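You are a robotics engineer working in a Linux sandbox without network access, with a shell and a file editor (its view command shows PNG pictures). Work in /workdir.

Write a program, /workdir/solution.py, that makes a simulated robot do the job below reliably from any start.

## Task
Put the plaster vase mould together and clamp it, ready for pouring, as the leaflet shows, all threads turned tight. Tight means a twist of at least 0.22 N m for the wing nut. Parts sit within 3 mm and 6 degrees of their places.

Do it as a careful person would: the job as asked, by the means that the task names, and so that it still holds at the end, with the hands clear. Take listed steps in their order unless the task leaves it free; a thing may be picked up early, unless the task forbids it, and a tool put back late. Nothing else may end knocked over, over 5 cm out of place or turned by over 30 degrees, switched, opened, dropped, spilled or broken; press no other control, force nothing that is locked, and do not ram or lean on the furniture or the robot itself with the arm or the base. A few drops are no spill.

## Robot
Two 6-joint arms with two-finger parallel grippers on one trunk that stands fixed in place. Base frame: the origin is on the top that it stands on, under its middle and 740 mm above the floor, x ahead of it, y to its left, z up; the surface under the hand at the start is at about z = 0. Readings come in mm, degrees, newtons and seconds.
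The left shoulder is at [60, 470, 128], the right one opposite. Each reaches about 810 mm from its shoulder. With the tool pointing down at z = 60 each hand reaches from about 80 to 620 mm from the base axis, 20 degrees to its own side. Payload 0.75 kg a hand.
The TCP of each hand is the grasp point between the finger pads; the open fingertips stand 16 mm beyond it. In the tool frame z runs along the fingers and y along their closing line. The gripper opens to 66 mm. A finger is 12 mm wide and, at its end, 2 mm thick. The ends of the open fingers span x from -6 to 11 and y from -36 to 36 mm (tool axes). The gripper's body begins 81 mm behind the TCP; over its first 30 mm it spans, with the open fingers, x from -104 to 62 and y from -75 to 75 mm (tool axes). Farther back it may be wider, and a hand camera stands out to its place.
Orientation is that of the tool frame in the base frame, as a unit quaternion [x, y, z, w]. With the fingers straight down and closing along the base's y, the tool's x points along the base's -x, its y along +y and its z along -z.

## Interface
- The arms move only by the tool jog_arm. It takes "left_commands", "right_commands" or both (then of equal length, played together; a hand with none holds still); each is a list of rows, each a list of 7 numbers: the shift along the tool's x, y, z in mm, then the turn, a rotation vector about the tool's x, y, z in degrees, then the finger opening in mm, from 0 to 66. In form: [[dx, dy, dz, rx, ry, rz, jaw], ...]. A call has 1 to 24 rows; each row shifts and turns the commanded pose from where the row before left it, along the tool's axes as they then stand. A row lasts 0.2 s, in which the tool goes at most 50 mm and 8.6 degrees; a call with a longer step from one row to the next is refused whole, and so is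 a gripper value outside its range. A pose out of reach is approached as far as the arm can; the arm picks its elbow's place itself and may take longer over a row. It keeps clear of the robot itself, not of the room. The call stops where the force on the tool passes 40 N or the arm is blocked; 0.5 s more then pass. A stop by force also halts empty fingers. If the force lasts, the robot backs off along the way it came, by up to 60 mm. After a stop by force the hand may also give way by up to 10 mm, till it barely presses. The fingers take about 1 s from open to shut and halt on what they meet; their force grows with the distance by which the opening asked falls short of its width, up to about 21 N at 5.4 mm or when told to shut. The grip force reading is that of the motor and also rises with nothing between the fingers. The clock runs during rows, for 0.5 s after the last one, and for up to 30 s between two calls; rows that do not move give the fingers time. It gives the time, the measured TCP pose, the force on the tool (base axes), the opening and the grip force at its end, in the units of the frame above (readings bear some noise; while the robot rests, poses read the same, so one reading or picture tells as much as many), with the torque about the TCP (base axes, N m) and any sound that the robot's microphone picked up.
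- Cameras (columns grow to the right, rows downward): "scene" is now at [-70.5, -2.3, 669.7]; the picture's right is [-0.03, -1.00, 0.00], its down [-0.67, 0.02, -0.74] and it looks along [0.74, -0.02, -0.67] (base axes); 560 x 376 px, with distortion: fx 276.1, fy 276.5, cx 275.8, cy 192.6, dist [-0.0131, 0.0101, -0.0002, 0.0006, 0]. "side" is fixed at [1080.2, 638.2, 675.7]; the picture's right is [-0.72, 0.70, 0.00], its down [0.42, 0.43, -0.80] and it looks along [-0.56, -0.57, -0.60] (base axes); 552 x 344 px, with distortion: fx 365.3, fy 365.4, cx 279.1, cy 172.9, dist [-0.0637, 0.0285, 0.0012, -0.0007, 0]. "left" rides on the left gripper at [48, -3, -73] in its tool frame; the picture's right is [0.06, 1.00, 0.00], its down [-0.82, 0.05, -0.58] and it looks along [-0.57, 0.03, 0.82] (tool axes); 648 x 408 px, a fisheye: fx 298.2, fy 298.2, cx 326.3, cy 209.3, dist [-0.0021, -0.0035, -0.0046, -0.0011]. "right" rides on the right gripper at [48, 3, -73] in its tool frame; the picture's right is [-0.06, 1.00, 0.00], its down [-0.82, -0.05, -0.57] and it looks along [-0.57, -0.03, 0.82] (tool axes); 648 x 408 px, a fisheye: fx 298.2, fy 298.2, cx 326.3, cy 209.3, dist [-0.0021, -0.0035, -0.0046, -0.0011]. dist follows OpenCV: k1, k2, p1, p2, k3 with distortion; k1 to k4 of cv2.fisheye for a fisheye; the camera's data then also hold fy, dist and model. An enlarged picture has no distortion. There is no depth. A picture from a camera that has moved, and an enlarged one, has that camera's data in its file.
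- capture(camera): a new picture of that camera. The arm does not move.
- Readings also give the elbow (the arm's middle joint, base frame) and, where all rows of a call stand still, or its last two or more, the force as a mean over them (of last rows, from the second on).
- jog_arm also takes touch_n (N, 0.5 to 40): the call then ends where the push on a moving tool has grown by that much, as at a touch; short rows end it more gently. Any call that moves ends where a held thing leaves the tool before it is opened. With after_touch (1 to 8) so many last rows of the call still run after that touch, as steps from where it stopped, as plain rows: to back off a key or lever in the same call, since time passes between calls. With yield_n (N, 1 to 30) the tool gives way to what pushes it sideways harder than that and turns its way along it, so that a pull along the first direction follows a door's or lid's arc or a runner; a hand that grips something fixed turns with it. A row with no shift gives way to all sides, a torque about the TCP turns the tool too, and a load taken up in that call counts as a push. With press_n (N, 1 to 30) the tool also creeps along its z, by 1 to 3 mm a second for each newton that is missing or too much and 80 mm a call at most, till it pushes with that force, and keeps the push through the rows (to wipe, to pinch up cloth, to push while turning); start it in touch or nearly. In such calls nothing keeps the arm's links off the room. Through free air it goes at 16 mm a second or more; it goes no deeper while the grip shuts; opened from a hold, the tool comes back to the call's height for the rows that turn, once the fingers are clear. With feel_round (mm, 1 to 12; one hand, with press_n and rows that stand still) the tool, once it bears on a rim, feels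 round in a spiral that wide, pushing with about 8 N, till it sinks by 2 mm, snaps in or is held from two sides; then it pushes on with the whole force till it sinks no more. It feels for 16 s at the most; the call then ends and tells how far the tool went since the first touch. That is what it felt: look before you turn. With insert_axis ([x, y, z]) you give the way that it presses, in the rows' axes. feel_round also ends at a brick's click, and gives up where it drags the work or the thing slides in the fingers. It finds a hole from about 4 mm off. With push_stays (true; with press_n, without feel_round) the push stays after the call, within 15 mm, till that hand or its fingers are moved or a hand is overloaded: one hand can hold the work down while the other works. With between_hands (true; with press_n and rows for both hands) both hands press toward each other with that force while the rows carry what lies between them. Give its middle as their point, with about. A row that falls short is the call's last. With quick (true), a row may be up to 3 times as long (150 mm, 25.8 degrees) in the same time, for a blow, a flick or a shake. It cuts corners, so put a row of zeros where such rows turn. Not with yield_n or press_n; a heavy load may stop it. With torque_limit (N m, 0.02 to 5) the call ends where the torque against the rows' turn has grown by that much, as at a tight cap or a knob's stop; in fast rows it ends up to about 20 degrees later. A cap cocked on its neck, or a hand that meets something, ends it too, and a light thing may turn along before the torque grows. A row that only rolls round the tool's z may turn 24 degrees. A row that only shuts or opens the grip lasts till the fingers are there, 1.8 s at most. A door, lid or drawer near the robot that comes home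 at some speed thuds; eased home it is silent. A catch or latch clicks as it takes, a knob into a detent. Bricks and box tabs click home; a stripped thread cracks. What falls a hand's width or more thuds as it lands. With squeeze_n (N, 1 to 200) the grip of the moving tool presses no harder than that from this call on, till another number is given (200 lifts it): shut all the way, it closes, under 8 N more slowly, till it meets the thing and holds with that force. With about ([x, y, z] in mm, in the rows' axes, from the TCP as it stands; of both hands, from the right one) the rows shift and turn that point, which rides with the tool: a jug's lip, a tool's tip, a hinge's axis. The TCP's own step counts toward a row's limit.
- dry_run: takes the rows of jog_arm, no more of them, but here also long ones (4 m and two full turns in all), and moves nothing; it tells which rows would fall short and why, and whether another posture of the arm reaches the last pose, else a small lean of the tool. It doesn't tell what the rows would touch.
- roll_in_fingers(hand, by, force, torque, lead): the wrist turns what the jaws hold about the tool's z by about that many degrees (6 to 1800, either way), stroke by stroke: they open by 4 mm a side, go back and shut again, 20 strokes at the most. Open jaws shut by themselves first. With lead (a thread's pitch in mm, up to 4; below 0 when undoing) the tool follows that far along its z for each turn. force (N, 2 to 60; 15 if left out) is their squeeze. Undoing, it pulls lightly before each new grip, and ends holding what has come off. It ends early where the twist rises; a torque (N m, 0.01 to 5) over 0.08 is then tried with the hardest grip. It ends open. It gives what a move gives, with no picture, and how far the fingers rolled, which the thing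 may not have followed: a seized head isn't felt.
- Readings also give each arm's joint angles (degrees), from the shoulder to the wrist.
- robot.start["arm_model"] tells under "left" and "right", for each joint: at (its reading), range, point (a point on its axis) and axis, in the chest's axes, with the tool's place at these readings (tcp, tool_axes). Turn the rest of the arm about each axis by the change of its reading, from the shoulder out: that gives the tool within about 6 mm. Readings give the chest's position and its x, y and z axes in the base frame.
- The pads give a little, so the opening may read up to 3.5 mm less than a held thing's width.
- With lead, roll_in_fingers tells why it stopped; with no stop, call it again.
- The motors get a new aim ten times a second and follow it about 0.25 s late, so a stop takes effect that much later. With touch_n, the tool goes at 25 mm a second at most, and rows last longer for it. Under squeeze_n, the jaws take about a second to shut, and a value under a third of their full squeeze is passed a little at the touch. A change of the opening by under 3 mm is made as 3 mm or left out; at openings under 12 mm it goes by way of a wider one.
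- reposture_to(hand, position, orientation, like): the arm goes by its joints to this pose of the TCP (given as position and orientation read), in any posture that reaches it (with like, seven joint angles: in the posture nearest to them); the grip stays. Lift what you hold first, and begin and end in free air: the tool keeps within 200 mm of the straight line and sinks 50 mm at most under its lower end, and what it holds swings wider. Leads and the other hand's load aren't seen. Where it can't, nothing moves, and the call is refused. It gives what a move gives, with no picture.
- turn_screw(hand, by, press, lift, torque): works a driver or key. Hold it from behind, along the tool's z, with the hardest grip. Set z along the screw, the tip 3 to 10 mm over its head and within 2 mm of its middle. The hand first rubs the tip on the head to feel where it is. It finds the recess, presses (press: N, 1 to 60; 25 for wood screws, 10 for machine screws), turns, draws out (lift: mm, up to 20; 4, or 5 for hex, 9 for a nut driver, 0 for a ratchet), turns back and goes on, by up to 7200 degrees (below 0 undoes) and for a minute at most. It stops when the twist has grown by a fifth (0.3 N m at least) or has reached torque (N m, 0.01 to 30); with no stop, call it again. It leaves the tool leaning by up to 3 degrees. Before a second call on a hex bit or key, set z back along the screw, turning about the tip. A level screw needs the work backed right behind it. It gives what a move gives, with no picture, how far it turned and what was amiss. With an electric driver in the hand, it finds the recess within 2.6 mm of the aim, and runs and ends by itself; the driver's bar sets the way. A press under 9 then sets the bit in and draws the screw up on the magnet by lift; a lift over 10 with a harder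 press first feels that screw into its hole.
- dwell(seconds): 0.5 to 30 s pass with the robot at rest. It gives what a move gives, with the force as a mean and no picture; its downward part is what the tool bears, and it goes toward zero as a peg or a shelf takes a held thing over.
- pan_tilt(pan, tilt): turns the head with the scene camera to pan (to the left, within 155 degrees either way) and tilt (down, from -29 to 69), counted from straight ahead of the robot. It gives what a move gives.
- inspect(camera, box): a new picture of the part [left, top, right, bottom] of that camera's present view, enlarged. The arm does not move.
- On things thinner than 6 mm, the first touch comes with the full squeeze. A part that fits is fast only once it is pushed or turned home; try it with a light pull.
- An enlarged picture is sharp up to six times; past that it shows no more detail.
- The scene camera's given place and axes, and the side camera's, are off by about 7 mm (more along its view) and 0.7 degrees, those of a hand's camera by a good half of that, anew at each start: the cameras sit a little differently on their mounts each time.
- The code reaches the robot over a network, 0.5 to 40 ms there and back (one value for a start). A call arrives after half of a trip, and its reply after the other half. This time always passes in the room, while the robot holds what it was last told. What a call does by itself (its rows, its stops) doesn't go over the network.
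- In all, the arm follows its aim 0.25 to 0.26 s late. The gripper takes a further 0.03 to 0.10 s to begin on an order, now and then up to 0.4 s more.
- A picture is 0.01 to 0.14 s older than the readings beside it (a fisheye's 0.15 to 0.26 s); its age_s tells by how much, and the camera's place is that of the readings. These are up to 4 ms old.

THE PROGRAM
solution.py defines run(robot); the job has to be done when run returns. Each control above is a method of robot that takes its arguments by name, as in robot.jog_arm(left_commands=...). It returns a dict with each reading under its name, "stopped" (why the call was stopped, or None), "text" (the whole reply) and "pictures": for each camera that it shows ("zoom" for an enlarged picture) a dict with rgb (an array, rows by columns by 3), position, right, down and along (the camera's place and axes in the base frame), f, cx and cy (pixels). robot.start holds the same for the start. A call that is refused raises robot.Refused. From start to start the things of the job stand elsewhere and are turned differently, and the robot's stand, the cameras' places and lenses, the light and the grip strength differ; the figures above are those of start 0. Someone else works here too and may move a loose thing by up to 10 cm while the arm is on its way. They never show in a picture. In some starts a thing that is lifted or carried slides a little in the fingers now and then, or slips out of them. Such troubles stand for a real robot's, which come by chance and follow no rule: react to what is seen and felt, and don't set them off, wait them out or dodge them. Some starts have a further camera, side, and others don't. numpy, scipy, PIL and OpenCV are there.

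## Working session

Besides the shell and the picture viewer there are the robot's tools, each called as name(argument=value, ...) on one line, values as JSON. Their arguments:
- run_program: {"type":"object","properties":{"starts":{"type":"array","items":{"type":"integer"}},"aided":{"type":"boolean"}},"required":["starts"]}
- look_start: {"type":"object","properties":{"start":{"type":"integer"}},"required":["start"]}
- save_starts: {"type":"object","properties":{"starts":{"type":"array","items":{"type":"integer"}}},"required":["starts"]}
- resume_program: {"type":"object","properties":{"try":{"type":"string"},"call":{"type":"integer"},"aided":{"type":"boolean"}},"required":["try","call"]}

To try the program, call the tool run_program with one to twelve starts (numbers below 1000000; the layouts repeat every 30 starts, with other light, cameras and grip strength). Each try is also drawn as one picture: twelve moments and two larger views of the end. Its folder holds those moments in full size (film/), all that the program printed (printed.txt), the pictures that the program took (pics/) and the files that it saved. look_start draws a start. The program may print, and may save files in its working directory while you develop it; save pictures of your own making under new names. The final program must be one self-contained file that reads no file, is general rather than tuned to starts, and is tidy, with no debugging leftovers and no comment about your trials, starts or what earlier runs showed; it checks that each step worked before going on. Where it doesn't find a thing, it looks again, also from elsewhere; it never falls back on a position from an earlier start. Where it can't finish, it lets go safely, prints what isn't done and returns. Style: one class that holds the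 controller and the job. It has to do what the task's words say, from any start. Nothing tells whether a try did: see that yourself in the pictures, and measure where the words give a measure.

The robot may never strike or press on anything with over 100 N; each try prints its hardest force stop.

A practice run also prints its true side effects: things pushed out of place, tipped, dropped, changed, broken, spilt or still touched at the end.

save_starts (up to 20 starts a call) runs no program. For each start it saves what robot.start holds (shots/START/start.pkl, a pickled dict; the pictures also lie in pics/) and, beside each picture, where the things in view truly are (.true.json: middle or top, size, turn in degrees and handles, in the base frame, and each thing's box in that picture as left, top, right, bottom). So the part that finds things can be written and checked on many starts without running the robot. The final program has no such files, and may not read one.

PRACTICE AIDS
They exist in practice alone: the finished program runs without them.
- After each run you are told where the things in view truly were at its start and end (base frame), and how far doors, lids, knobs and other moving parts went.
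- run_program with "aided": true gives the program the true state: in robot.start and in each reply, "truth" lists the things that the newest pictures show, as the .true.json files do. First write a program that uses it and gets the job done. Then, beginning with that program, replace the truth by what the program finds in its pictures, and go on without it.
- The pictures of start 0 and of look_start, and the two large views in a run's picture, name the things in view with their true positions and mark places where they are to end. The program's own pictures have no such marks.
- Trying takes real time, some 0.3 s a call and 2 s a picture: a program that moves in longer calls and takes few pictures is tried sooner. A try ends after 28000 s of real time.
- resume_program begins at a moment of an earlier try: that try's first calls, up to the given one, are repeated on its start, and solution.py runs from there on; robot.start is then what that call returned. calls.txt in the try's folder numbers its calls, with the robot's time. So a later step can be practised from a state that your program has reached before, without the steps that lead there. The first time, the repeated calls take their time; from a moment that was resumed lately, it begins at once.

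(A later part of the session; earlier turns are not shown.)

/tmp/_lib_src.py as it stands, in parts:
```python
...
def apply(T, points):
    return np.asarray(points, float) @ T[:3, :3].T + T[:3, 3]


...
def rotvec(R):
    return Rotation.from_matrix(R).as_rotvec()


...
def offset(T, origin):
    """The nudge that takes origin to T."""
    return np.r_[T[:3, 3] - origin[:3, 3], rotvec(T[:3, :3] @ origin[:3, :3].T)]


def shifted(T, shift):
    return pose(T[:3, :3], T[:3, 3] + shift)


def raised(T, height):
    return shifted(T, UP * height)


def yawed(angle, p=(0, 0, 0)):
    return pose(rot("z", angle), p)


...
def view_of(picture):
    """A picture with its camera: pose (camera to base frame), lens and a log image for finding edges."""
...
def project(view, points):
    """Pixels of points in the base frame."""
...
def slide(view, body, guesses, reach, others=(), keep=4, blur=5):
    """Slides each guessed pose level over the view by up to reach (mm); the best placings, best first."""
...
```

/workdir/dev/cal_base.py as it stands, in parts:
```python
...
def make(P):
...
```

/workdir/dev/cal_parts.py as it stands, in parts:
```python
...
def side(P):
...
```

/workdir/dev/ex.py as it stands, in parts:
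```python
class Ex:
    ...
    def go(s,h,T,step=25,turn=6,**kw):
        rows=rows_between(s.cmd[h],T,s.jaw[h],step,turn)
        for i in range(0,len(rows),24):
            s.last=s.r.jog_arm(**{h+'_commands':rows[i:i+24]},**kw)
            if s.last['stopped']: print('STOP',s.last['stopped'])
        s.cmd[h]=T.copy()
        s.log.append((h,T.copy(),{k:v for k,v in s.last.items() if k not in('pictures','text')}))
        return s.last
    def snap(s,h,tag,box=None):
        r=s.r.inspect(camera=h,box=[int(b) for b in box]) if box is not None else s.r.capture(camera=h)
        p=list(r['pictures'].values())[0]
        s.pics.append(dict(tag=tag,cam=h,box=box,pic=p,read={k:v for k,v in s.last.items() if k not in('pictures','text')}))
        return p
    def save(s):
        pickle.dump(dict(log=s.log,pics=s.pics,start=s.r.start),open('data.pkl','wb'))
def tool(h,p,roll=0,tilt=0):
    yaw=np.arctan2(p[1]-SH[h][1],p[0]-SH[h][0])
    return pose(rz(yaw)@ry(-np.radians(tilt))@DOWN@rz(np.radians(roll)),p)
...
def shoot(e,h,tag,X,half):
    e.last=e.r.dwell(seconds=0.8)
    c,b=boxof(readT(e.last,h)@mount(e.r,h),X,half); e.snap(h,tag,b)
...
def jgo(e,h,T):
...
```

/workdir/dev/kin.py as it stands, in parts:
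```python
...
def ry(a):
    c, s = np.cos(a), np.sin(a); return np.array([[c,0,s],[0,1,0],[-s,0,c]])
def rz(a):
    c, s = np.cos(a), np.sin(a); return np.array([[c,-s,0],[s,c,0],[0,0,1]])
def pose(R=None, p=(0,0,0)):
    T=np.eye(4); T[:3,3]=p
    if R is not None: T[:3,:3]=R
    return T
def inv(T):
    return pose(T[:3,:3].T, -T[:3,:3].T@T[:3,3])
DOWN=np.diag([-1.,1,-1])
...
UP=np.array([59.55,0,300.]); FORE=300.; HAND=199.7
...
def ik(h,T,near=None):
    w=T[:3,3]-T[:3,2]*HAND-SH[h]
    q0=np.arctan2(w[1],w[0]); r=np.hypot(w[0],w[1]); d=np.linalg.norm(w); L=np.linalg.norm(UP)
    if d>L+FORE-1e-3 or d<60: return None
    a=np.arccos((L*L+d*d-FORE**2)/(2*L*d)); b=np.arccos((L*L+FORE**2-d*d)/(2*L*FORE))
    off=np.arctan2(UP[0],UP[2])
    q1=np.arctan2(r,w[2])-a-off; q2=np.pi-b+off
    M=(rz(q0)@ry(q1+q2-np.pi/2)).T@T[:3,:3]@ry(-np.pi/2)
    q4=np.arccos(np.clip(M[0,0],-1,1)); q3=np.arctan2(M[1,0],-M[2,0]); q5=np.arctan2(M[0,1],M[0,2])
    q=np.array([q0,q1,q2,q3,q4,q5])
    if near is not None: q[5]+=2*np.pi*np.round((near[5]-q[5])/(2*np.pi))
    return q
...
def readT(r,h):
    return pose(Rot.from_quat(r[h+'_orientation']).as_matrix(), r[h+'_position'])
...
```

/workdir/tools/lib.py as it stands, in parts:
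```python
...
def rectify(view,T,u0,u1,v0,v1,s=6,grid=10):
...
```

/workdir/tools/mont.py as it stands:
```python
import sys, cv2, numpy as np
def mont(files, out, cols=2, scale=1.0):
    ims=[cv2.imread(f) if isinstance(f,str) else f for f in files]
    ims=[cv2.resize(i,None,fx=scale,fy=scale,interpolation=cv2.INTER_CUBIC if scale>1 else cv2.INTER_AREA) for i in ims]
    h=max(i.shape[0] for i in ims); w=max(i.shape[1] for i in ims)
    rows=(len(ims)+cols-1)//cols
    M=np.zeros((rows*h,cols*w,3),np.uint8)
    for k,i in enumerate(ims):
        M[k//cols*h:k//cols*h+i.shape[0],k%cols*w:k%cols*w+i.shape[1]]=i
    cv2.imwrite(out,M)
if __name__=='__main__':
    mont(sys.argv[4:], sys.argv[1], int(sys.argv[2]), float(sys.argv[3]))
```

```bash
cd /workdir && cat > dev/t1.py <<'E'
def run(robot):
    e=Ex(robot)
    th=robot.start['truth']; th=th['things'] if isinstance(th,dict) else th
    try:
        jgo(e,'left',tool('left',[380,330,260])); jgo(e,'right',tool('right',[400,-330,240]))
        X=np.array([400,-90,260.])
        jgo(e,'right',tool('right',X,0))
        for T in (pose(rz(rad(-75))@ry(-rad(50))@DOWN,[400,170,290]),):
            print(ik('left',T)); jgo(e,'left',T)
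        for ro in (-140,-95,-50,-5,40,85,130):
            jgo(e,'right',tool('right',X,ro)); shoot(e,'left','grip',X+[0,0,60],130)
            c=project(view_of(robot.start['pictures']['scene']),X+[0,0,50]); e.snap('scene','grip',[c[0]-55,c[1]-55,c[0]+55,c[1]+55])
        jgo(e,'left',tool('left',[380,330,260]))
        b=[t for t in th if 'base' in t['name']][0]
        B=yawed(rad(b['yaw']),(*b['centre'][:2],12)); m=make(P)
        if apply(B,[78,0,0])[1]>apply(B,[-78,0,0])[1]: B=B@yawed(np.pi)
        rod=apply(B,[78,0,0])
        jgo(e,'right',tool('right',rod+[-20,-20,200]))
        e.last=robot.dwell(seconds=1); v=view_of(e.snap('right','base'))
        G=slide(v,m,[raised(B@yawed(rad(a)),z) for a in (-4,0,4) for z in (-10,0,10)],30)
        r=max((fit([v],m,g,(15,15,15,.08,.08,.08)) for g in G),key=lambda r:r.score); print(r.score,offset(r.pose,B))
        R=apply(r.pose,[78,0,100]); T=tool('right',R); 
        jgo(e,'right',raised(T,70)); jgo(e,'right',T); e.snap('right','at')
        e.jaw['right']=0; rr=robot.jog_arm(right_commands=[[0,0,0,0,0,0,0]]); print(rr['text']); e.snap('right','grip')
        for dz in (5,10,15,25):
            e.go('right',raised(T,dz)); rr=robot.dwell(seconds=1); print(dz,rr['right_position'],rr['right_wrist_force'],rr['right_moment'],[t for t in robot.capture(camera='scene')['truth'] if 'base' in t['name']])
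        e.go('right',raised(T,3))
        for d in (20,40,70):
            rr=e.go('right',shifted(T,[d,0,3]),step=8); print(d,rr['right_position'],rr['right_wrist_force'],rr['right_moment'],[t for t in robot.capture(camera='scene')['truth'] if 'base' in t['name']])
        rr=e.go('right',shifted(T,[70,0,3])@pose(rot('z',rad(40))),turn=4); print(d,rr['right_position'],rr['right_wrist_force'],rr['right_moment'],[t for t in robot.capture(camera='scene')['truth'] if 'base' in t['name']])
        e.jaw['right']=66; robot.jog_arm(right_commands=[[0,0,0,0,0,0,66]])
        e.go('right',raised(e.cmd['right'],90))
    finally:
        e.save()
E
(cat src/*.py; sed 's/^def pose/def _pose/; s/^def inv/def _inv/; s/^UP=/UPA=/; s/R2@UP/R2@UPA/; s/norm(UP)/norm(UPA)/; s/UP\[0\],UP\[2\]/UPA[0],UPA[2]/' dev/kin.py; cat dev/ex.py; sed -n '/^def make/,/^P=/p' dev/cal_base.py; echo "P.update(plate=6,R=51.3,H=24.4,sr=39,rx=78,rh=115)"; cat dev/t1.py) > solution.py; python -c "import runpy; runpy.run_path('solution.py')"
```

```text
(no output)
```

run_program(starts=[3], aided=true)

```text
start 3: the program crashed; ended at 5 s after 2 calls; force stops 0; side effects: none; picture: runs/011_start3/film.png
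truly, at the start (base frame, mm): mould base middle [425.0, -30.0, 81.0], turned 90.0 degrees; plaster mould side middle [438.0, -204.0, 50.0], turned -167.0 degrees; plaster mould side middle [313.0, -107.0, 50.0], turned 158.0 degrees; plaster mould side middle [324.0, -207.0, 50.0], turned 54.0 degrees; plaster mould side middle [395.0, -422.0, 50.0], turned -99.0 degrees; mould hoop middle [575.0, 173.0, 20.0], turned 138.0 degrees; plaster mould collar middle [526.0, 371.0, 21.0], turned 24.0 degrees; wooden yoke middle [330.0, 240.0, 29.0], turned 90.0 degrees; slip funnel middle [415.0, 315.0, 41.0], turned 90.0 degrees; wing nut middle [627.0, 26.0, 10.0], turned -65.0 degrees; wing nut middle [405.0, 225.0, 23.0], turned 90.0 degrees; vase mould leaflet middle [164.0, -4.0, 133.0], turned 89.0 degrees; mould ware board middle [455.0, -30.0, 16.0], turned 90.0 degrees
truly, at the end (base frame, mm): mould base middle [425.0, -30.0, 81.0], turned 90.0 degrees; plaster mould side middle [438.0, -204.0, 50.0], turned -167.0 degrees; plaster mould side middle [313.0, -107.0, 50.0], turned 158.0 degrees; plaster mould side middle [324.0, -207.0, 50.0], turned 54.0 degrees; plaster mould side middle [395.0, -422.0, 50.0], turned -99.0 degrees; mould hoop middle [575.0, 173.0, 20.0], turned 138.0 degrees; plaster mould collar middle [526.0, 371.0, 21.0], turned 24.0 degrees; wooden yoke middle [330.0, 240.0, 29.0], turned 90.0 degrees; slip funnel middle [415.0, 315.0, 41.0], turned 90.0 degrees; wing nut middle [627.0, 26.0, 10.0], turned -65.0 degrees; wing nut middle [405.0, 225.0, 23.0], turned 90.0 degrees; mould ware board middle [455.0, -30.0, 16.0], turned 90.0 degrees; vase mould leaflet middle [164.0, -4.0, 133.0], turned 89.0 degrees
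Traceback (most recent call last):
  File "solution.py", line 455, in run
    jgo(e,'right',tool('right',X,0))
    ~~~^^^^^^^^^^^^^^^^^^^^^^^^^^^^^
  File "solution.py", line 431, in jgo
    q0=ik(h,e.cmd[h]); q1=ik(h,T); A=e.cmd[h].copy(); n=int(max(np.abs(q1-q0).max()/0.09,np.linalg.norm(T[:3,3]-A[:3,3])/20))+1; rows=[]; P=A
                                                                       ~~^~~
TypeError: unsupported operand type(s) for -: 'NoneType' and 'float'
```

```bash
cd /workdir && sed -i 's/X=np.array(\[400,-90,260.\])/X=np.array([380,-130,215.])/; s/\[400,170,290\]/[400,130,270]/' dev/t1.py && cat > tools/mkex.sh <<'E'
(cat src/*.py; sed 's/^def pose/def _pose/; s/^def inv/def _inv/; s/^UP=/UPA=/; s/R2@UP/R2@UPA/; s/norm(UP)/norm(UPA)/; s/UP\[0\],UP\[2\]/UPA[0],UPA[2]/' dev/kin.py; cat dev/ex.py; sed -n '/^def make/,/^P=/p' dev/cal_base.py; echo "P.update(plate=6,R=51.3,H=24.4,sr=39,rx=78,rh=115)"; cat $1) > solution.py
E
sh tools/mkex.sh dev/t1.py; python - <<'E'
import runpy
g=runpy.run_path('/workdir/solution.py'); globals().update(g)
print(ik('right',tool('right',[380,-130,215.])), ik('left',pose(rz(rad(-75))@ry(-rad(50))@DOWN,[400,130,270])), ik('right',tool('right',[405,-128,212])), ik('right',tool('right',[495,-108,205])))
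E
```

```text
[ 0.82  0.39  1.08 -0.    1.68 -0.  ] [-0.57 -0.    1.68 -0.72  0.89  1.04] [ 0.78  0.47  0.96  0.    1.72 -0.  ] None
```

run_program(starts=[3], aided=true)

```text
start 3: the program ran to its end; ended at 74 s after 66 calls; force stops 0; side effects: none; picture: runs/012_start3/film.png
truly, at the start (base frame, mm): mould base middle [425.0, -30.0, 81.0], turned 90.0 degrees; plaster mould side middle [438.0, -204.0, 50.0], turned -167.0 degrees; plaster mould side middle [313.0, -107.0, 50.0], turned 158.0 degrees; plaster mould side middle [324.0, -207.0, 50.0], turned 54.0 degrees; plaster mould side middle [395.0, -422.0, 50.0], turned -99.0 degrees; mould hoop middle [575.0, 173.0, 20.0], turned 138.0 degrees; plaster mould collar middle [526.0, 371.0, 21.0], turned 24.0 degrees; wooden yoke middle [330.0, 240.0, 29.0], turned 90.0 degrees; slip funnel middle [415.0, 315.0, 41.0], turned 90.0 degrees; wing nut middle [627.0, 26.0, 10.0], turned -65.0 degrees; wing nut middle [405.0, 225.0, 23.0], turned 90.0 degrees; vase mould leaflet middle [164.0, -4.0, 133.0], turned 89.0 degrees; mould ware board middle [455.0, -30.0, 16.0], turned 90.0 degrees
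truly, at the end (base frame, mm): mould base middle [449.0, -26.0, 81.0], turned 102.0 degrees; plaster mould side middle [439.0, -204.0, 50.0], turned -167.0 degrees; plaster mould side middle [314.0, -107.0, 50.0], turned 158.0 degrees; plaster mould side middle [325.0, -208.0, 50.0], turned 54.0 degrees; plaster mould side middle [396.0, -422.0, 50.0], turned -99.0 degrees; mould hoop middle [576.0, 173.0, 20.0], turned 138.0 degrees; plaster mould collar middle [527.0, 371.0, 21.0], turned 24.0 degrees; wooden yoke middle [331.0, 240.0, 29.0], turned 90.0 degrees; slip funnel middle [416.0, 315.0, 41.0], turned 90.0 degrees; wing nut middle [627.0, 26.0, 10.0], turned -66.0 degrees; wing nut middle [406.0, 225.0, 23.0], turned 90.0 degrees; mould ware board middle [456.0, -30.0, 16.0], turned 90.0 degrees; vase mould leaflet middle [164.0, -4.0, 133.0], turned 89.0 degrees
_mean force: [1.51, -0.97, -1.01]
left_moment: [-0.04, 0.03, -0.07]
left_opening: 66.0
left_grasp_force: 0.1
left_joint angles: [23.7, -0.3, 0.0, 84.8, 0.3, 97.4, -0.7]
left_elbow: [112.9, 447.0, 427.8]
right_position: [428.0, -112.6, 105.7]
right_orientation: [-0.378, 0.926, -0.006, -0.008]
right_wrist_force: [0.1, -2.3, 3.0]
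right_mean force: [-0.57, -0.98, 2.09]
right_moment: [0.16, 0.17, 0.02]
right_opening: 13.4
right_grasp_force: 33.1
right_joint angles: [44.3, 34.5, 0.0, 62.4, -0.3, 84.2, -0.1]
right_elbow: [217.0, -317.1, 342.0]
right joints allow a turn about the tool's z of: [170.0, -170.0]
chest position: [-0.1, -0.1, 128.0]
chest axes: [[1.0, 0.0, 0.0], [0.0, 1.0, 0.0], [0.0, 0.0, 1.0]]
head pan, tilt: [0.2, 55.2]
5 [428.1, -112.5, 105.7] [-8.1, -8.2, -5.2] [0.34, -0.01, -0.05] [{'name': 'mould base', 'centre': [425.0, -30.0, 81.0], 'size': [200.0, 130.0, 138.0], 'yaw': 90.0, 'tilt': 0, 'foot_top_z': [12.0, 150.0]}]
10 [426.3, -113.1, 105.9] [-9.6, -10.2, -9.4] [0.27, 0.03, -0.06] [{'name': 'mould base', 'centre': [424.0, -31.0, 81.0], 'size': [200.0, 130.0, 138.0], 'yaw': 89.0, 'tilt': 0, 'foot_top_z': [12.0, 150.0]}]
15 [424.9, -112.9, 107.1] [-9.2, -9.6, -10.6] [0.33, 0.03, -0.12] [{'name': 'mould base', 'centre': [423.0, -31.0, 82.0], 'size': [200.0, 130.0, 138.0], 'yaw': 89.0, 'tilt': 0, 'foot_top_z': [12.0, 151.0]}]
25 [422.0, -110.7, 112.9] [-10.3, -9.2, -14.3] [0.15, -0.12, -0.05] [{'name': 'mould base', 'centre': [422.0, -29.0, 85.0], 'size': [200.0, 130.0, 138.0], 'yaw': 88.0, 'tilt': 2, 'foot_top_z': [12.0, 158.0]}]
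20 [436.3, -108.9, 104.9] [-18.5, -15.6, 0.1] [0.3, 0.22, -0.1] [{'name': 'mould base', 'centre': [429.0, -28.0, 81.0], 'size': [200.0, 130.0, 138.0], 'yaw': 92.0, 'tilt': 0, 'foot_top_z': [12.0, 150.0]}]
40 [452.9, -103.0, 102.9] [-18.7, -13.9, -2.1] [0.19, 0.1, -0.19] [{'name': 'mould base', 'centre': [437.0, -25.0, 81.0], 'size': [200.0, 130.0, 138.0], 'yaw': 97.0, 'tilt': 0, 'foot_top_z': [12.0, 150.0]}]
70 [477.5, -95.5, 100.3] [-20.6, -14.2, -5.3] [0.29, 0.23, 0.05] [{'name': 'mould base', 'centre': [449.0, -22.0, 81.0], 'size': [200.0, 130.0, 138.0], 'yaw': 103.0, 'tilt': 0, 'foot_top_z': [12.0, 150.0]}]
STOP stopped in row 6 (right hand): the held thing left the tool; the commanded pose is now the measured one
70 [490.3, -100.6, 102.9] [-2.9, -1.9, -1.0] [-0.02, 0.12, 0.02] [{'name': 'mould base', 'centre': [449.0, -26.0, 81.0], 'size': [200.0, 130.0, 138.0], 'yaw': 102.0, 'tilt': 0, 'foot_top_z': [12.0, 150.0]}]
```

```bash
cd /workdir && cat > /tmp/g.py <<'E'
import sys; sys.path.insert(0,'/workdir/tools'); sys.path.insert(0,'/workdir/dev')
from lib import *
D=pickle.load(open('runs/012_start3/data.pkl','rb'))['pics']
mont([cv2.resize(np.ascontiguousarray(p['pic']['rgb'][...,::-1]),(648,648)) for p in D if p['tag']=='grip' and p['cam']=='left'],'view/a.png',4,0.75)
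mont([np.ascontiguousarray(p['pic']['rgb'][...,::-1]) for p in D if p['tag']!='grip' or p['cam']=='right'],'view/b.png',3,0.9)
E
python /tmp/g.py; head -8 runs/012_start3/printed.txt
```

```text
[-0.57 -0.    1.68 -0.72  0.89  1.04]
0.6807071010801411 [-2.92  0.11 -9.2  -0.    0.04  0.02]
clock: 56.1
left_position: [379.8, 328.5, 257.7]
left_orientation: [0.211, 0.977, 0.001, -0.017]
left_wrist_force: [1.5, -1.4, -1.5]
left_mean force: [1.51, -0.97, -1.01]
left_moment: [-0.04, 0.03, -0.07]
```

View /workdir/view/a.png

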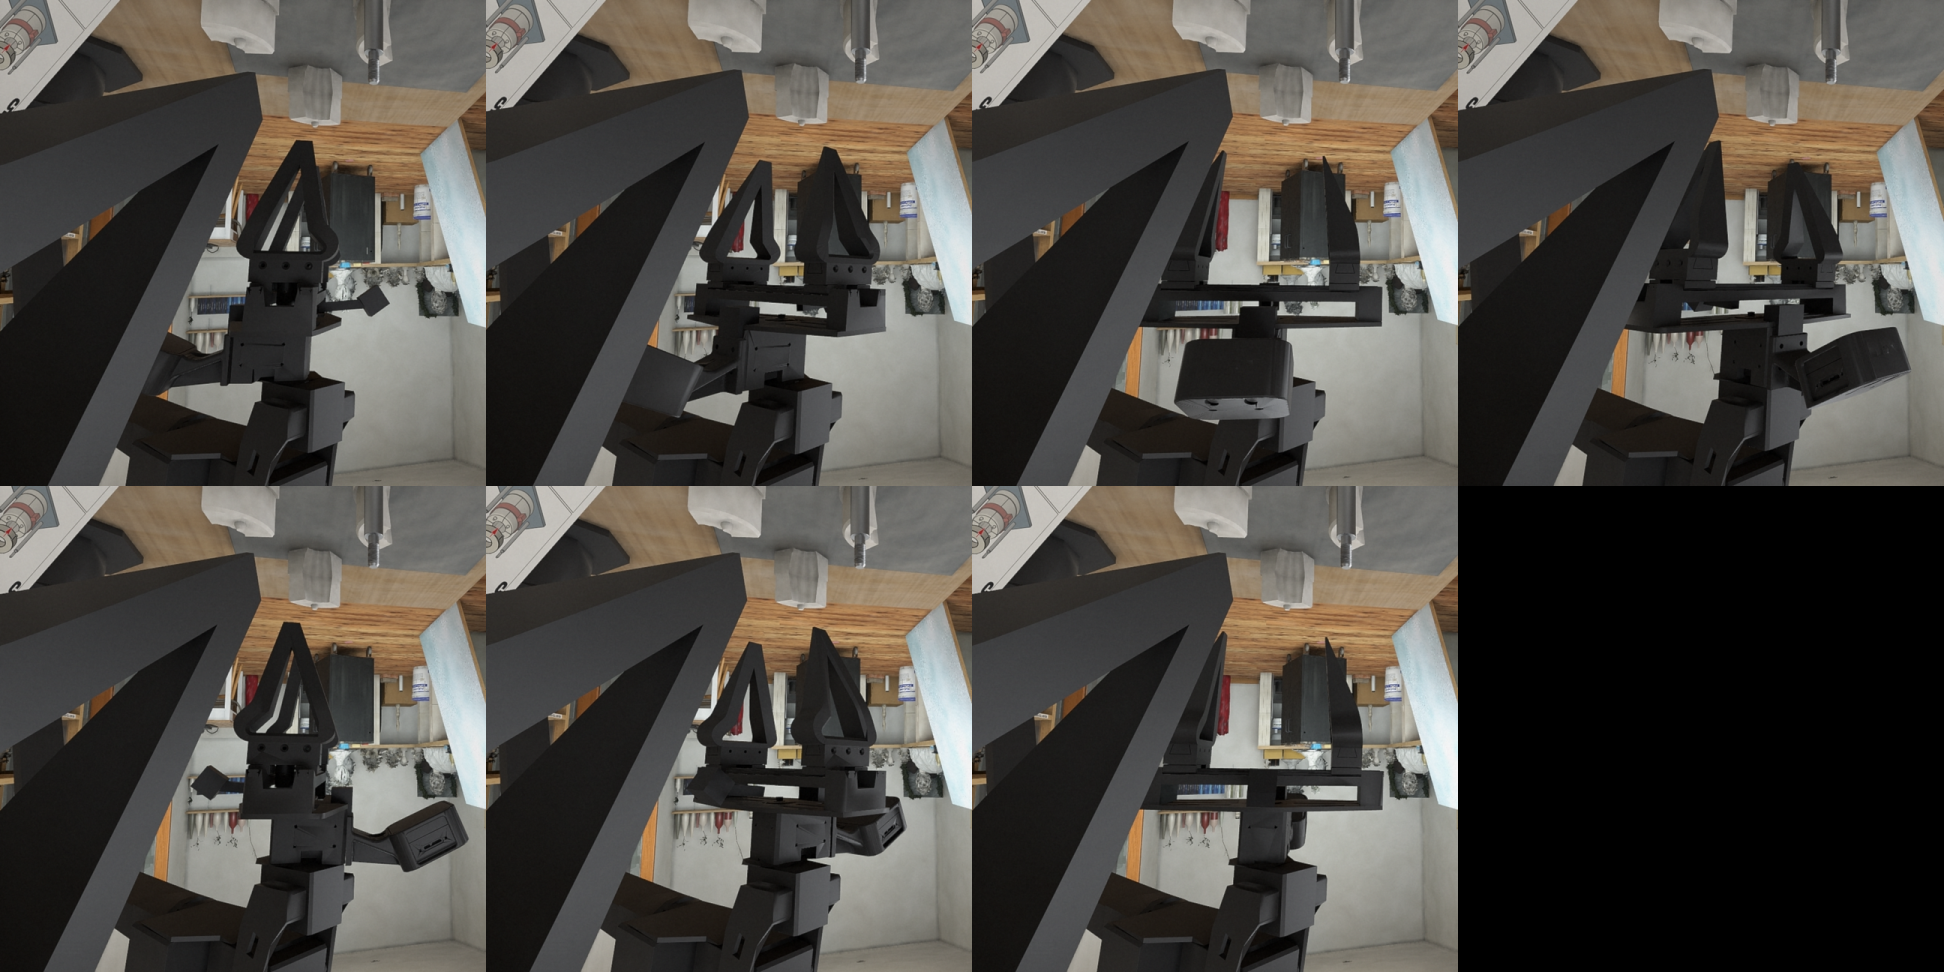

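View /workdir/view/b.png

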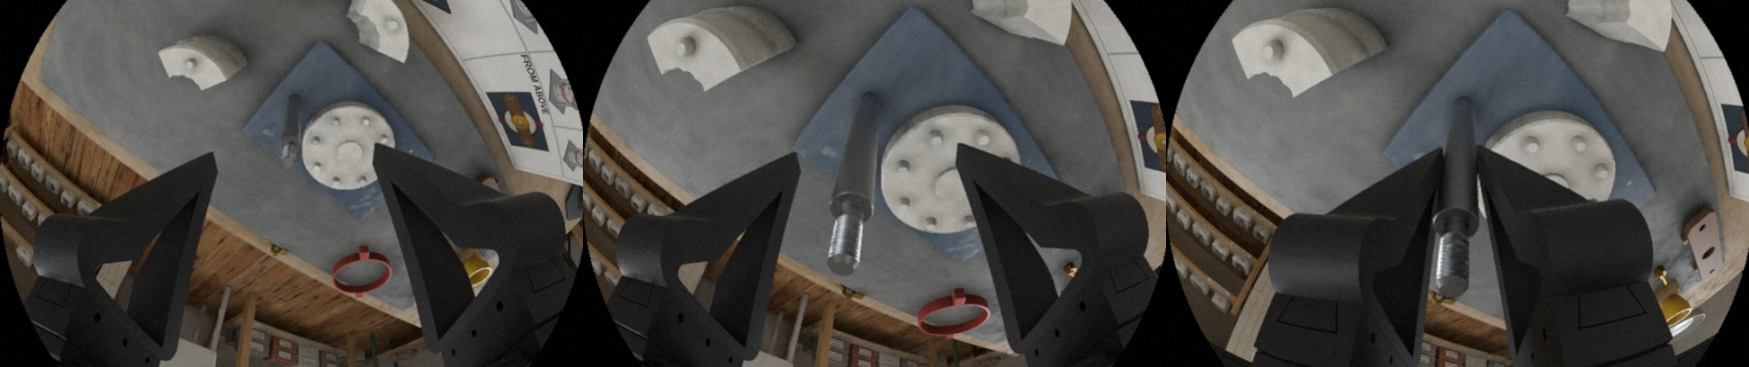

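```bash
cd /workdir && cat > /tmp/g.py <<'E'
import sys; sys.path.insert(0,'/workdir/tools'); sys.path.insert(0,'/workdir/dev')
from lib import *
import kin
D=[p for p in pickle.load(open('runs/012_start3/data.pkl','rb'))['pics'] if p['tag']=='grip' and p['cam']=='left']
ims=[]
X=pose(np.array([[1,0,0],[0,0,1],[0,-1,0.]]))  # u=x, v=-z
Y=pose(np.array([[0,0,-1],[1,0,0],[0,-1,0.]]))
for k,F,o in ((4,X,0),(0,X,0),(6,Y,0),(2,Y,0)):
    v=view_of(D[k]['pic']); T=kin.readT(D[k]['read'],'right')
    e=apply(inv(T),v.pose[:3,3]); print(e)
    G=T@F
    if F is X: G=T@pose(None,(0,33*np.sign(e[1]),0))@F
    im=rectify(v,G,-120,120,-40,200,s=2.0,grid=20)
    ims.append(np.clip(255*(im/255.)**0.6,0,255).astype(np.uint8))
mont(ims,'view/a.png',4,1)
E
python /tmp/g.py
```

```text
[-38.1  341.35 -71.57]
[  35.16 -342.2   -71.94]
[340.07  39.38 -70.45]
[-341.27  -38.35  -70.61]
```

View /workdir/view/a.png

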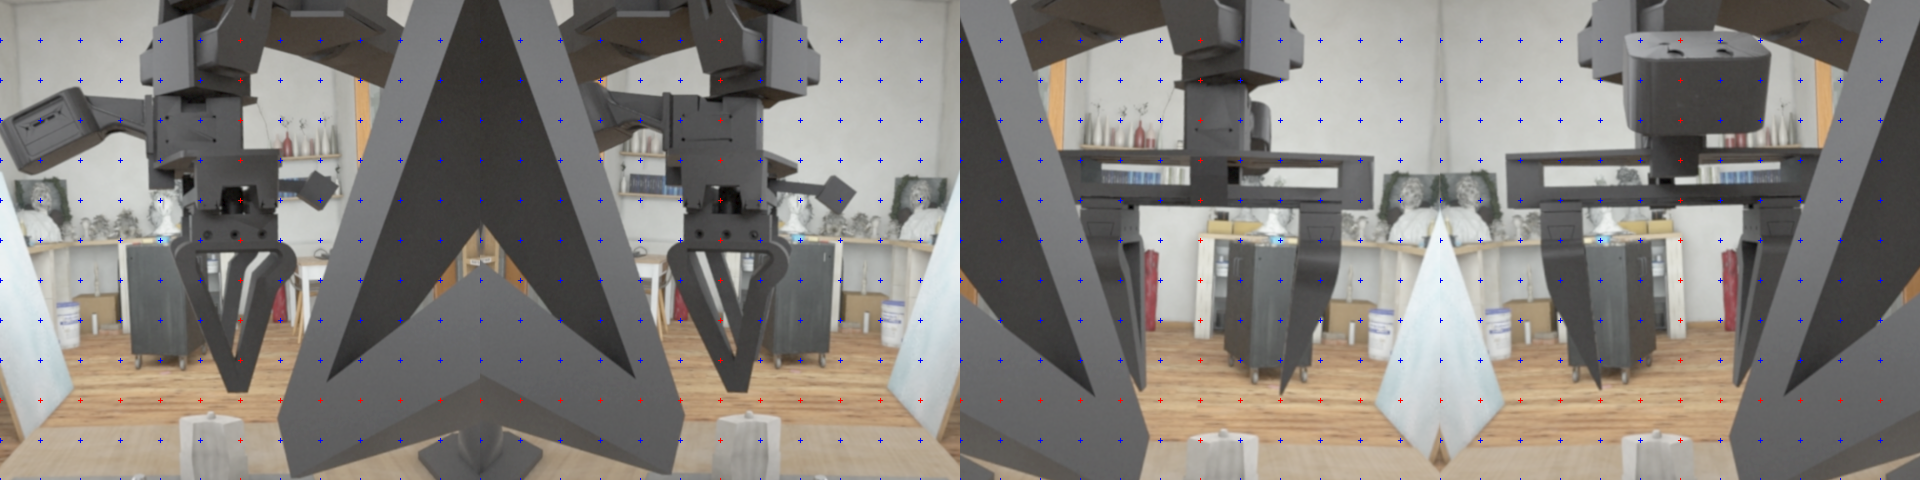

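```bash
cd /workdir && cat > dev/t1.py <<'E'
def run(robot):
    e=Ex(robot)
    th=robot.start['truth']; th=th['things'] if isinstance(th,dict) else th
    try:
        jgo(e,'left',tool('left',[380,330,260])); jgo(e,'right',tool('right',[400,-330,240]))
        b=[t for t in th if 'base' in t['name']][0]
        B=yawed(rad(b['yaw']),(*b['centre'][:2],12)); m=make(P)
        if apply(B,[78,0,0])[1]>apply(B,[-78,0,0])[1]: B=B@yawed(np.pi)
        rod=apply(B,[78,0,0])
        jgo(e,'right',tool('right',rod+[-20,0,190],-90))
        e.last=robot.dwell(seconds=1); v=view_of(e.snap('right','base'))
        G=slide(v,m,[raised(B@yawed(rad(a)),z) for a in (-4,0,4) for z in (-10,0,10)],30)
        r=max((fit([v],m,g,(15,15,15,.08,.08,.08)) for g in G),key=lambda r:r.score); print(r.score,offset(r.pose,B))
        R=apply(r.pose,[78,0,85]); T=pose(rz(rad(75))@DOWN,R)
        jgo(e,'right',raised(T,90)); jgo(e,'right',T); e.snap('right','at')
        e.jaw['right']=0; rr=robot.jog_arm(right_commands=[[0,0,0,0,0,0,0]]); e.snap('right','grip')
        for d in (20,40,70,100,125):
            rr=e.go('right',shifted(T,[-d,d*.45,3]),step=8); print(d,rr['right_position'],rr['right_wrist_force'],rr['right_moment'],[(t['centre'],t['yaw'],t['tilt']) for t in robot.capture(camera='scene')['truth'] if 'base' in t['name']])
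        e.jaw['right']=66; robot.jog_arm(right_commands=[[0,0,0,0,0,0,66]])
        e.go('right',raised(e.cmd['right'],90))
    finally:
        e.save()
E
sh tools/mkex.sh dev/t1.py
```

```text
(no output)
```

run_program(starts=[6], aided=true)

```text
start 6: the program ran to its end; ended at 27 s after 22 calls; force stops 0; side effects: none; picture: runs/013_start6/film.png
truly, at the start (base frame, mm): mould base middle [541.0, -186.0, 81.0], turned 86.0 degrees; plaster mould side middle [576.0, 5.0, 50.0], turned 125.0 degrees; plaster mould side middle [487.0, -360.0, 50.0], turned 179.0 degrees; plaster mould side middle [401.0, 47.0, 50.0], turned -137.0 degrees; plaster mould side middle [360.0, -257.0, 50.0], turned 34.0 degrees; mould hoop middle [521.0, 137.0, 20.0], turned -160.0 degrees; plaster mould collar middle [587.0, 337.0, 21.0], turned -157.0 degrees; wooden yoke middle [329.0, 237.0, 29.0], turned 91.0 degrees; slip funnel middle [413.0, 314.0, 41.0], turned 91.0 degrees; wing nut middle [445.0, 397.0, 10.0], turned -43.0 degrees; wing nut middle [307.0, 91.0, 21.0], turned -173.0 degrees; vase mould leaflet middle [166.0, -20.0, 133.0], turned 90.0 degrees; mould ware board middle [459.0, -30.0, 16.0], turned 91.0 degrees
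truly, at the end (base frame, mm): mould base middle [467.0, -172.0, 81.0], turned 46.0 degrees; plaster mould side middle [569.0, 5.0, 50.0], turned 124.0 degrees; plaster mould side middle [477.0, -359.0, 50.0], turned 178.0 degrees; plaster mould side middle [395.0, 49.0, 50.0], turned -138.0 degrees; plaster mould side middle [351.0, -255.0, 50.0], turned 33.0 degrees; mould hoop middle [516.0, 138.0, 20.0], turned -160.0 degrees; plaster mould collar middle [584.0, 336.0, 21.0], turned -158.0 degrees; wooden yoke middle [325.0, 241.0, 29.0], turned 90.0 degrees; slip funnel middle [410.0, 316.0, 41.0], turned 90.0 degrees; wing nut middle [443.0, 398.0, 10.0], turned -45.0 degrees; wing nut middle [304.0, 94.0, 20.0], turned -174.0 degrees; mould ware board middle [452.0, -28.0, 16.0], turned 90.0 degrees; vase mould leaflet middle [166.0, -20.0, 133.0], turned 90.0 degrees
0.7490022479101207 [-7.62 -1.24 -0.8  -0.    0.03 -0.02]
20 [521.6, -271.8, 95.6] [17.9, 1.6, 1.8] [0.19, 0.09, -0.06] [([533.0, -191.0, 81.0], 82.0, 0)]
40 [507.1, -274.3, 94.3] [18.4, -1.2, 0.1] [0.08, 0.14, -0.01] [([525.0, -193.0, 81.0], 78.0, 0)]
70 [477.9, -267.2, 91.4] [14.4, -5.0, 0.0] [-0.02, -0.06, 0.08] [([507.0, -190.0, 81.0], 68.0, 0)]
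100 [444.4, -249.1, 89.7] [13.8, -4.2, -2.7] [-0.09, 0.04, 0.04] [([486.0, -181.0, 81.0], 57.0, 0)]
125 [416.3, -231.8, 88.8] [11.2, -2.7, -3.7] [-0.13, 0.18, 0.12] [([468.0, -174.0, 81.0], 47.0, 0)]
```

```bash
cd /workdir && cat > src/30_arm.py <<'E'


# ---------------------------------------------------------------- the arms' kinematics

HANDS = ("left", "right")
SHOULDER = {"left": np.array([59.9, 469.9, 128.0]), "right": np.array([59.9, -470.1, 128.0])}
UPPER_ARM, FOREARM, WRIST = np.array([59.55, 0.0, 300.0]), 300.0, 199.7
DOWNWARD = np.diag([-1.0, 1.0, -1.0])


def turns(axis, angles):
    """Poses that turn about the axis 0, 1 or 2 by an array of angles."""
    angles = np.asarray(angles, float)
    T = np.tile(np.eye(4), (*angles.shape, 1, 1))
    i, j = (axis + 1) % 3, (axis + 2) % 3
    T[..., i, i] = T[..., j, j] = np.cos(angles)
    T[..., j, i], T[..., i, j] = np.sin(angles), -np.sin(angles)
    return T


def links(hand, q):
    """Poses of the elbow, the wrist and the tool at the joint angles q."""
    elbow = pose(None, SHOULDER[hand]) @ turns(2, q[0]) @ turns(1, q[1]) @ pose(None, UPPER_ARM)
    wrist = elbow @ turns(1, q[2] - np.pi / 2) @ pose(None, (FOREARM, 0, 0))
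    tool = wrist @ turns(0, q[3]) @ turns(1, q[4]) @ turns(0, q[5]) @ pose(None, (WRIST, 0, 0)) @ turns(1, np.pi / 2)
    return elbow, wrist, tool


def tool_at(hand, q):
    return links(hand, q)[2]


def joints_for(hand, T):
    """Joint angles for one tool pose or an array of them, with the arm stretched where it is too short."""
    wrist = T[..., :3, 3] - T[..., :3, 2] * WRIST - SHOULDER[hand]
    upper, bend = norm(UPPER_ARM), np.arctan2(UPPER_ARM[0], UPPER_ARM[2])
    span = np.clip(norm(wrist, axis=-1), 30, upper + FOREARM - 1e-6)
    waist = np.arctan2(wrist[..., 1], wrist[..., 0])
    shoulder = (np.arctan2(norm(wrist[..., :2], axis=-1), wrist[..., 2]) - bend
                - np.arccos((upper ** 2 + span ** 2 - FOREARM ** 2) / (2 * upper * span)))
    elbow = np.pi + bend - np.arccos((upper ** 2 + FOREARM ** 2 - span ** 2) / (2 * upper * FOREARM))
    M = turns(1, np.pi / 2 - shoulder - elbow) @ turns(2, -waist) @ T @ turns(1, -np.pi / 2)
    return np.stack([waist, shoulder, elbow, np.arctan2(M[..., 1, 0], -M[..., 2, 0]),
                     np.arccos(np.clip(M[..., 0, 0], -1, 1)), np.arctan2(M[..., 0, 1], M[..., 0, 2])], axis=-1)


def pointing(hand, p, roll=0.0, tilt=0.0):
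    """A tool pose at p, tilted away from the shoulder; at no roll the camera is on the shoulder's side."""
    away = np.arctan2(*(p - SHOULDER[hand])[1::-1])
    return pose(rot("z", away) @ rot("y", -tilt) @ DOWNWARD @ rot("z", roll), p)


def read_pose(reading, hand):
    return pose(Rotation.from_quat(reading[hand + "_orientation"]).as_matrix(), reading[hand + "_position"])
E
cat > dev/t2.py <<'E'
import pickle
class M:
    def __init__(s,robot):
        s.r=robot; s.cmd={h:pose(DOWNWARD,robot.start[h+'_position']) for h in HANDS}; s.log=[]
    def play(s,h,Q,tag=''):
        rows=[]
        for q in Q:
            T=tool_at(h,q); D=inv(s.cmd[h])@T; rows.append([*map(float,D[:3,3]),*map(float,np.degrees(rotvec(D[:3,:3]))),66]); s.cmd[h]=T
        for i in range(0,len(rows),24):
            r=s.r.jog_arm(**{h+'_commands':rows[i:i+24]})
            if r['stopped']: print(r['stopped'])
        q=joints_for(h,read_pose(r,h)); s.log.append((tag,h,np.array(Q[-1]),q,{k:v for k,v in r.items() if k.startswith(h)})); return q
    def to(s,h,q1,n=None,tag='move'):
        q0=joints_for(h,s.cmd[h]); n=n or int(np.abs(q1-q0).max()/.05)+1
        return s.play(h,[q0+(q1-q0)*i/n for i in range(1,n+1)],tag)
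def run(robot):
    m=M(robot); h='right'
    m.to('left',joints_for('left',pointing('left',np.array([350,330,230.]))))
    q0=joints_for(h,pointing(h,np.array([420,-120,200.]),0,rad(10))); m.to(h,q0)
    for step,n in ((0.12,18),(0.4,6)):
        for x in np.r_[1:n+1,n-1:-n-1:-1,-n+1:1]: m.play(h,[q0+rad(step*x)],f'ramp{step}')
    for n in (2,5,10):
        for sg in (1,-1,1,-1):
            m.to(h,q0+rad(3*sg),n,f'long{n}')
            for k in range(3): m.play(h,[q0+rad(3*sg)],'wait')
    pickle.dump(m.log,open('data.pkl','wb'))
E
cat src/*.py dev/t2.py > solution.py
```

```text
(no output)
```

run_program(starts=[0,3], aided=true)

```text
start 0: the program crashed; ended at 79 s after 103 calls; force stops 0; side effects: none; picture: runs/014_start0/film.png
truly, at the start (base frame, mm): mould base middle [413.0, -26.0, 81.0], turned -169.0 degrees; plaster mould side middle [348.0, -193.0, 50.0], turned -71.0 degrees; plaster mould side middle [460.0, -187.0, 50.0], turned 72.0 degrees; plaster mould side middle [609.0, -62.0, 50.0], turned -32.0 degrees; plaster mould side middle [342.0, -330.0, 50.0], turned -138.0 degrees; mould hoop middle [585.0, 166.0, 20.0], turned 107.0 degrees; plaster mould collar middle [606.0, 372.0, 21.0], turned 30.0 degrees; wooden yoke middle [331.0, 257.0, 29.0], turned 91.0 degrees; slip funnel middle [416.0, 286.0, 39.0], turned 37.0 degrees; wing nut middle [611.0, 8.0, 21.0], turned -176.0 degrees; wing nut middle [473.0, 158.0, 21.0], turned -59.0 degrees; vase mould leaflet middle [166.0, -44.0, 133.0], turned 87.0 degrees; mould ware board middle [460.0, -11.0, 16.0], turned 91.0 degrees
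truly, at the end (base frame, mm): mould base middle [413.0, -26.0, 81.0], turned -169.0 degrees; plaster mould side middle [348.0, -193.0, 50.0], turned -71.0 degrees; plaster mould side middle [460.0, -187.0, 50.0], turned 72.0 degrees; plaster mould side middle [609.0, -62.0, 50.0], turned -32.0 degrees; plaster mould side middle [342.0, -330.0, 50.0], turned -138.0 degrees; mould hoop middle [585.0, 166.0, 20.0], turned 107.0 degrees; plaster mould collar middle [606.0, 372.0, 21.0], turned 30.0 degrees; wooden yoke middle [331.0, 257.0, 29.0], turned 91.0 degrees; slip funnel middle [416.0, 286.0, 39.0], turned 37.0 degrees; wing nut middle [611.0, 8.0, 21.0], turned -176.0 degrees; wing nut middle [473.0, 158.0, 21.0], turned -59.0 degrees; mould ware board middle [460.0, -11.0, 16.0], turned 91.0 degrees; vase mould leaflet middle [166.0, -44.0, 133.0], turned 87.0 degrees
Traceback (most recent call last):
  File "solution.py", line 411, in run
    m.to(h,q0+rad(3*sg),n,f'long{n}')
    ~~~~^^^^^^^^^^^^^^^^^^^^^^^^^^^^^
  File "solution.py", line 402, in to
    return s.play(h,[q0+(q1-q0)*i/n for i in range(1,n+1)],tag)
           ~~~~~~^^^^^^^^^^^^^^^^^^^^^^^^^^^^^^^^^^^^^^^^^^^^^^
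  File "solution.py", line 397, in play
    r=s.r.jog_arm(**{h+'_commands':rows[i:i+24]})
Refused: row 1 steps farther than a row can; nothing moved

start 3: the program crashed; ended at 81 s after 103 calls; force stops 0; side effects: none; picture: runs/014_start3/film.png
truly, at the start (base frame, mm): mould base middle [425.0, -30.0, 81.0], turned 90.0 degrees; plaster mould side middle [438.0, -204.0, 50.0], turned -167.0 degrees; plaster mould side middle [313.0, -107.0, 50.0], turned 158.0 degrees; plaster mould side middle [324.0, -207.0, 50.0], turned 54.0 degrees; plaster mould side middle [395.0, -422.0, 50.0], turned -99.0 degrees; mould hoop middle [575.0, 173.0, 20.0], turned 138.0 degrees; plaster mould collar middle [526.0, 371.0, 21.0], turned 24.0 degrees; wooden yoke middle [330.0, 240.0, 29.0], turned 90.0 degrees; slip funnel middle [415.0, 315.0, 41.0], turned 90.0 degrees; wing nut middle [627.0, 26.0, 10.0], turned -65.0 degrees; wing nut middle [405.0, 225.0, 23.0], turned 90.0 degrees; vase mould leaflet middle [164.0, -4.0, 133.0], turned 89.0 degrees; mould ware board middle [455.0, -30.0, 16.0], turned 90.0 degrees
truly, at the end (base frame, mm): mould base middle [425.0, -30.0, 81.0], turned 90.0 degrees; plaster mould side middle [438.0, -204.0, 50.0], turned -167.0 degrees; plaster mould side middle [313.0, -107.0, 50.0], turned 158.0 degrees; plaster mould side middle [324.0, -207.0, 50.0], turned 54.0 degrees; plaster mould side middle [395.0, -422.0, 50.0], turned -99.0 degrees; mould hoop middle [575.0, 173.0, 20.0], turned 138.0 degrees; plaster mould collar middle [526.0, 371.0, 21.0], turned 24.0 degrees; wooden yoke middle [330.0, 240.0, 29.0], turned 90.0 degrees; slip funnel middle [415.0, 315.0, 41.0], turned 90.0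 degrees; wing nut middle [627.0, 26.0, 10.0], turned -65.0 degrees; wing nut middle [405.0, 225.0, 23.0], turned 90.0 degrees; mould ware board middle [455.0, -30.0, 16.0], turned 90.0 degrees; vase mould leaflet middle [164.0, -4.0, 133.0], turned 89.0 degrees
Traceback (most recent call last):
  File "solution.py", line 411, in run
    m.to(h,q0+rad(3*sg),n,f'long{n}')
    ~~~~^^^^^^^^^^^^^^^^^^^^^^^^^^^^^
  File "solution.py", line 402, in to
    return s.play(h,[q0+(q1-q0)*i/n for i in range(1,n+1)],tag)
           ~~~~~~^^^^^^^^^^^^^^^^^^^^^^^^^^^^^^^^^^^^^^^^^^^^^^
  File "solution.py", line 397, in play
    r=s.r.jog_arm(**{h+'_commands':rows[i:i+24]})
Refused: row 1 steps farther than a row can; nothing moved
```

```bash
cd /workdir && sed -i 's/for n in (2,5,10):/for n in (3,6,14):/; s/rad(3\*sg)/rad(2*sg)/g' dev/t2.py && sed -i 's/^    for n in (3,6,14):/    pickle.dump(m.log,open("data.pkl","wb"))\n    for n in (3,6,14):/' dev/t2.py && cat src/*.py dev/t2.py > solution.py
```

```text
(no output)
```

run_program(starts=[0,3], aided=true)

```text
start 0: the program ran to its end; ended at 127 s after 146 calls; force stops 0; side effects: none; picture: runs/015_start0/film.png
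truly, at the start (base frame, mm): mould base middle [413.0, -26.0, 81.0], turned -169.0 degrees; plaster mould side middle [348.0, -193.0, 50.0], turned -71.0 degrees; plaster mould side middle [460.0, -187.0, 50.0], turned 72.0 degrees; plaster mould side middle [609.0, -62.0, 50.0], turned -32.0 degrees; plaster mould side middle [342.0, -330.0, 50.0], turned -138.0 degrees; mould hoop middle [585.0, 166.0, 20.0], turned 107.0 degrees; plaster mould collar middle [606.0, 372.0, 21.0], turned 30.0 degrees; wooden yoke middle [331.0, 257.0, 29.0], turned 91.0 degrees; slip funnel middle [416.0, 286.0, 39.0], turned 37.0 degrees; wing nut middle [611.0, 8.0, 21.0], turned -176.0 degrees; wing nut middle [473.0, 158.0, 21.0], turned -59.0 degrees; vase mould leaflet middle [166.0, -44.0, 133.0], turned 87.0 degrees; mould ware board middle [460.0, -11.0, 16.0], turned 91.0 degrees
truly, at the end (base frame, mm): mould base middle [413.0, -26.0, 81.0], turned -169.0 degrees; plaster mould side middle [348.0, -193.0, 50.0], turned -71.0 degrees; plaster mould side middle [460.0, -187.0, 50.0], turned 72.0 degrees; plaster mould side middle [609.0, -62.0, 50.0], turned -32.0 degrees; plaster mould side middle [342.0, -330.0, 50.0], turned -138.0 degrees; mould hoop middle [585.0, 166.0, 20.0], turned 107.0 degrees; plaster mould collar middle [606.0, 372.0, 21.0], turned 30.0 degrees; wooden yoke middle [331.0, 257.0, 29.0], turned 91.0 degrees; slip funnel middle [416.0, 286.0, 39.0], turned 37.0 degrees; wing nut middle [611.0, 8.0, 21.0], turned -176.0 degrees; wing nut middle [473.0, 158.0, 21.0], turned -59.0 degrees; mould ware board middle [460.0, -11.0, 16.0], turned 91.0 degrees; vase mould leaflet middle [166.0, -44.0, 133.0], turned 87.0 degrees

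start 3: the program ran to its end; ended at 129 s after 146 calls; force stops 0; side effects: none; picture: runs/015_start3/film.png
truly, at the start (base frame, mm): mould base middle [425.0, -30.0, 81.0], turned 90.0 degrees; plaster mould side middle [438.0, -204.0, 50.0], turned -167.0 degrees; plaster mould side middle [313.0, -107.0, 50.0], turned 158.0 degrees; plaster mould side middle [324.0, -207.0, 50.0], turned 54.0 degrees; plaster mould side middle [395.0, -422.0, 50.0], turned -99.0 degrees; mould hoop middle [575.0, 173.0, 20.0], turned 138.0 degrees; plaster mould collar middle [526.0, 371.0, 21.0], turned 24.0 degrees; wooden yoke middle [330.0, 240.0, 29.0], turned 90.0 degrees; slip funnel middle [415.0, 315.0, 41.0], turned 90.0 degrees; wing nut middle [627.0, 26.0, 10.0], turned -65.0 degrees; wing nut middle [405.0, 225.0, 23.0], turned 90.0 degrees; vase mould leaflet middle [164.0, -4.0, 133.0], turned 89.0 degrees; mould ware board middle [455.0, -30.0, 16.0], turned 90.0 degrees
truly, at the end (base frame, mm): mould base middle [425.0, -30.0, 81.0], turned 90.0 degrees; plaster mould side middle [438.0, -204.0, 50.0], turned -167.0 degrees; plaster mould side middle [313.0, -107.0, 50.0], turned 158.0 degrees; plaster mould side middle [324.0, -207.0, 50.0], turned 54.0 degrees; plaster mould side middle [395.0, -422.0, 50.0], turned -99.0 degrees; mould hoop middle [575.0, 173.0, 20.0], turned 138.0 degrees; plaster mould collar middle [526.0, 371.0, 21.0], turned 24.0 degrees; wooden yoke middle [330.0, 240.0, 29.0], turned 90.0 degrees; slip funnel middle [415.0, 315.0, 41.0], turned 90.0 degrees; wing nut middle [627.0, 26.0, 10.0], turned -65.0 degrees; wing nut middle [405.0, 225.0, 23.0], turned 90.0 degrees; mould ware board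 middle [455.0, -30.0, 16.0], turned 90.0 degrees; vase mould leaflet middle [164.0, -4.0, 133.0], turned 89.0 degrees
```

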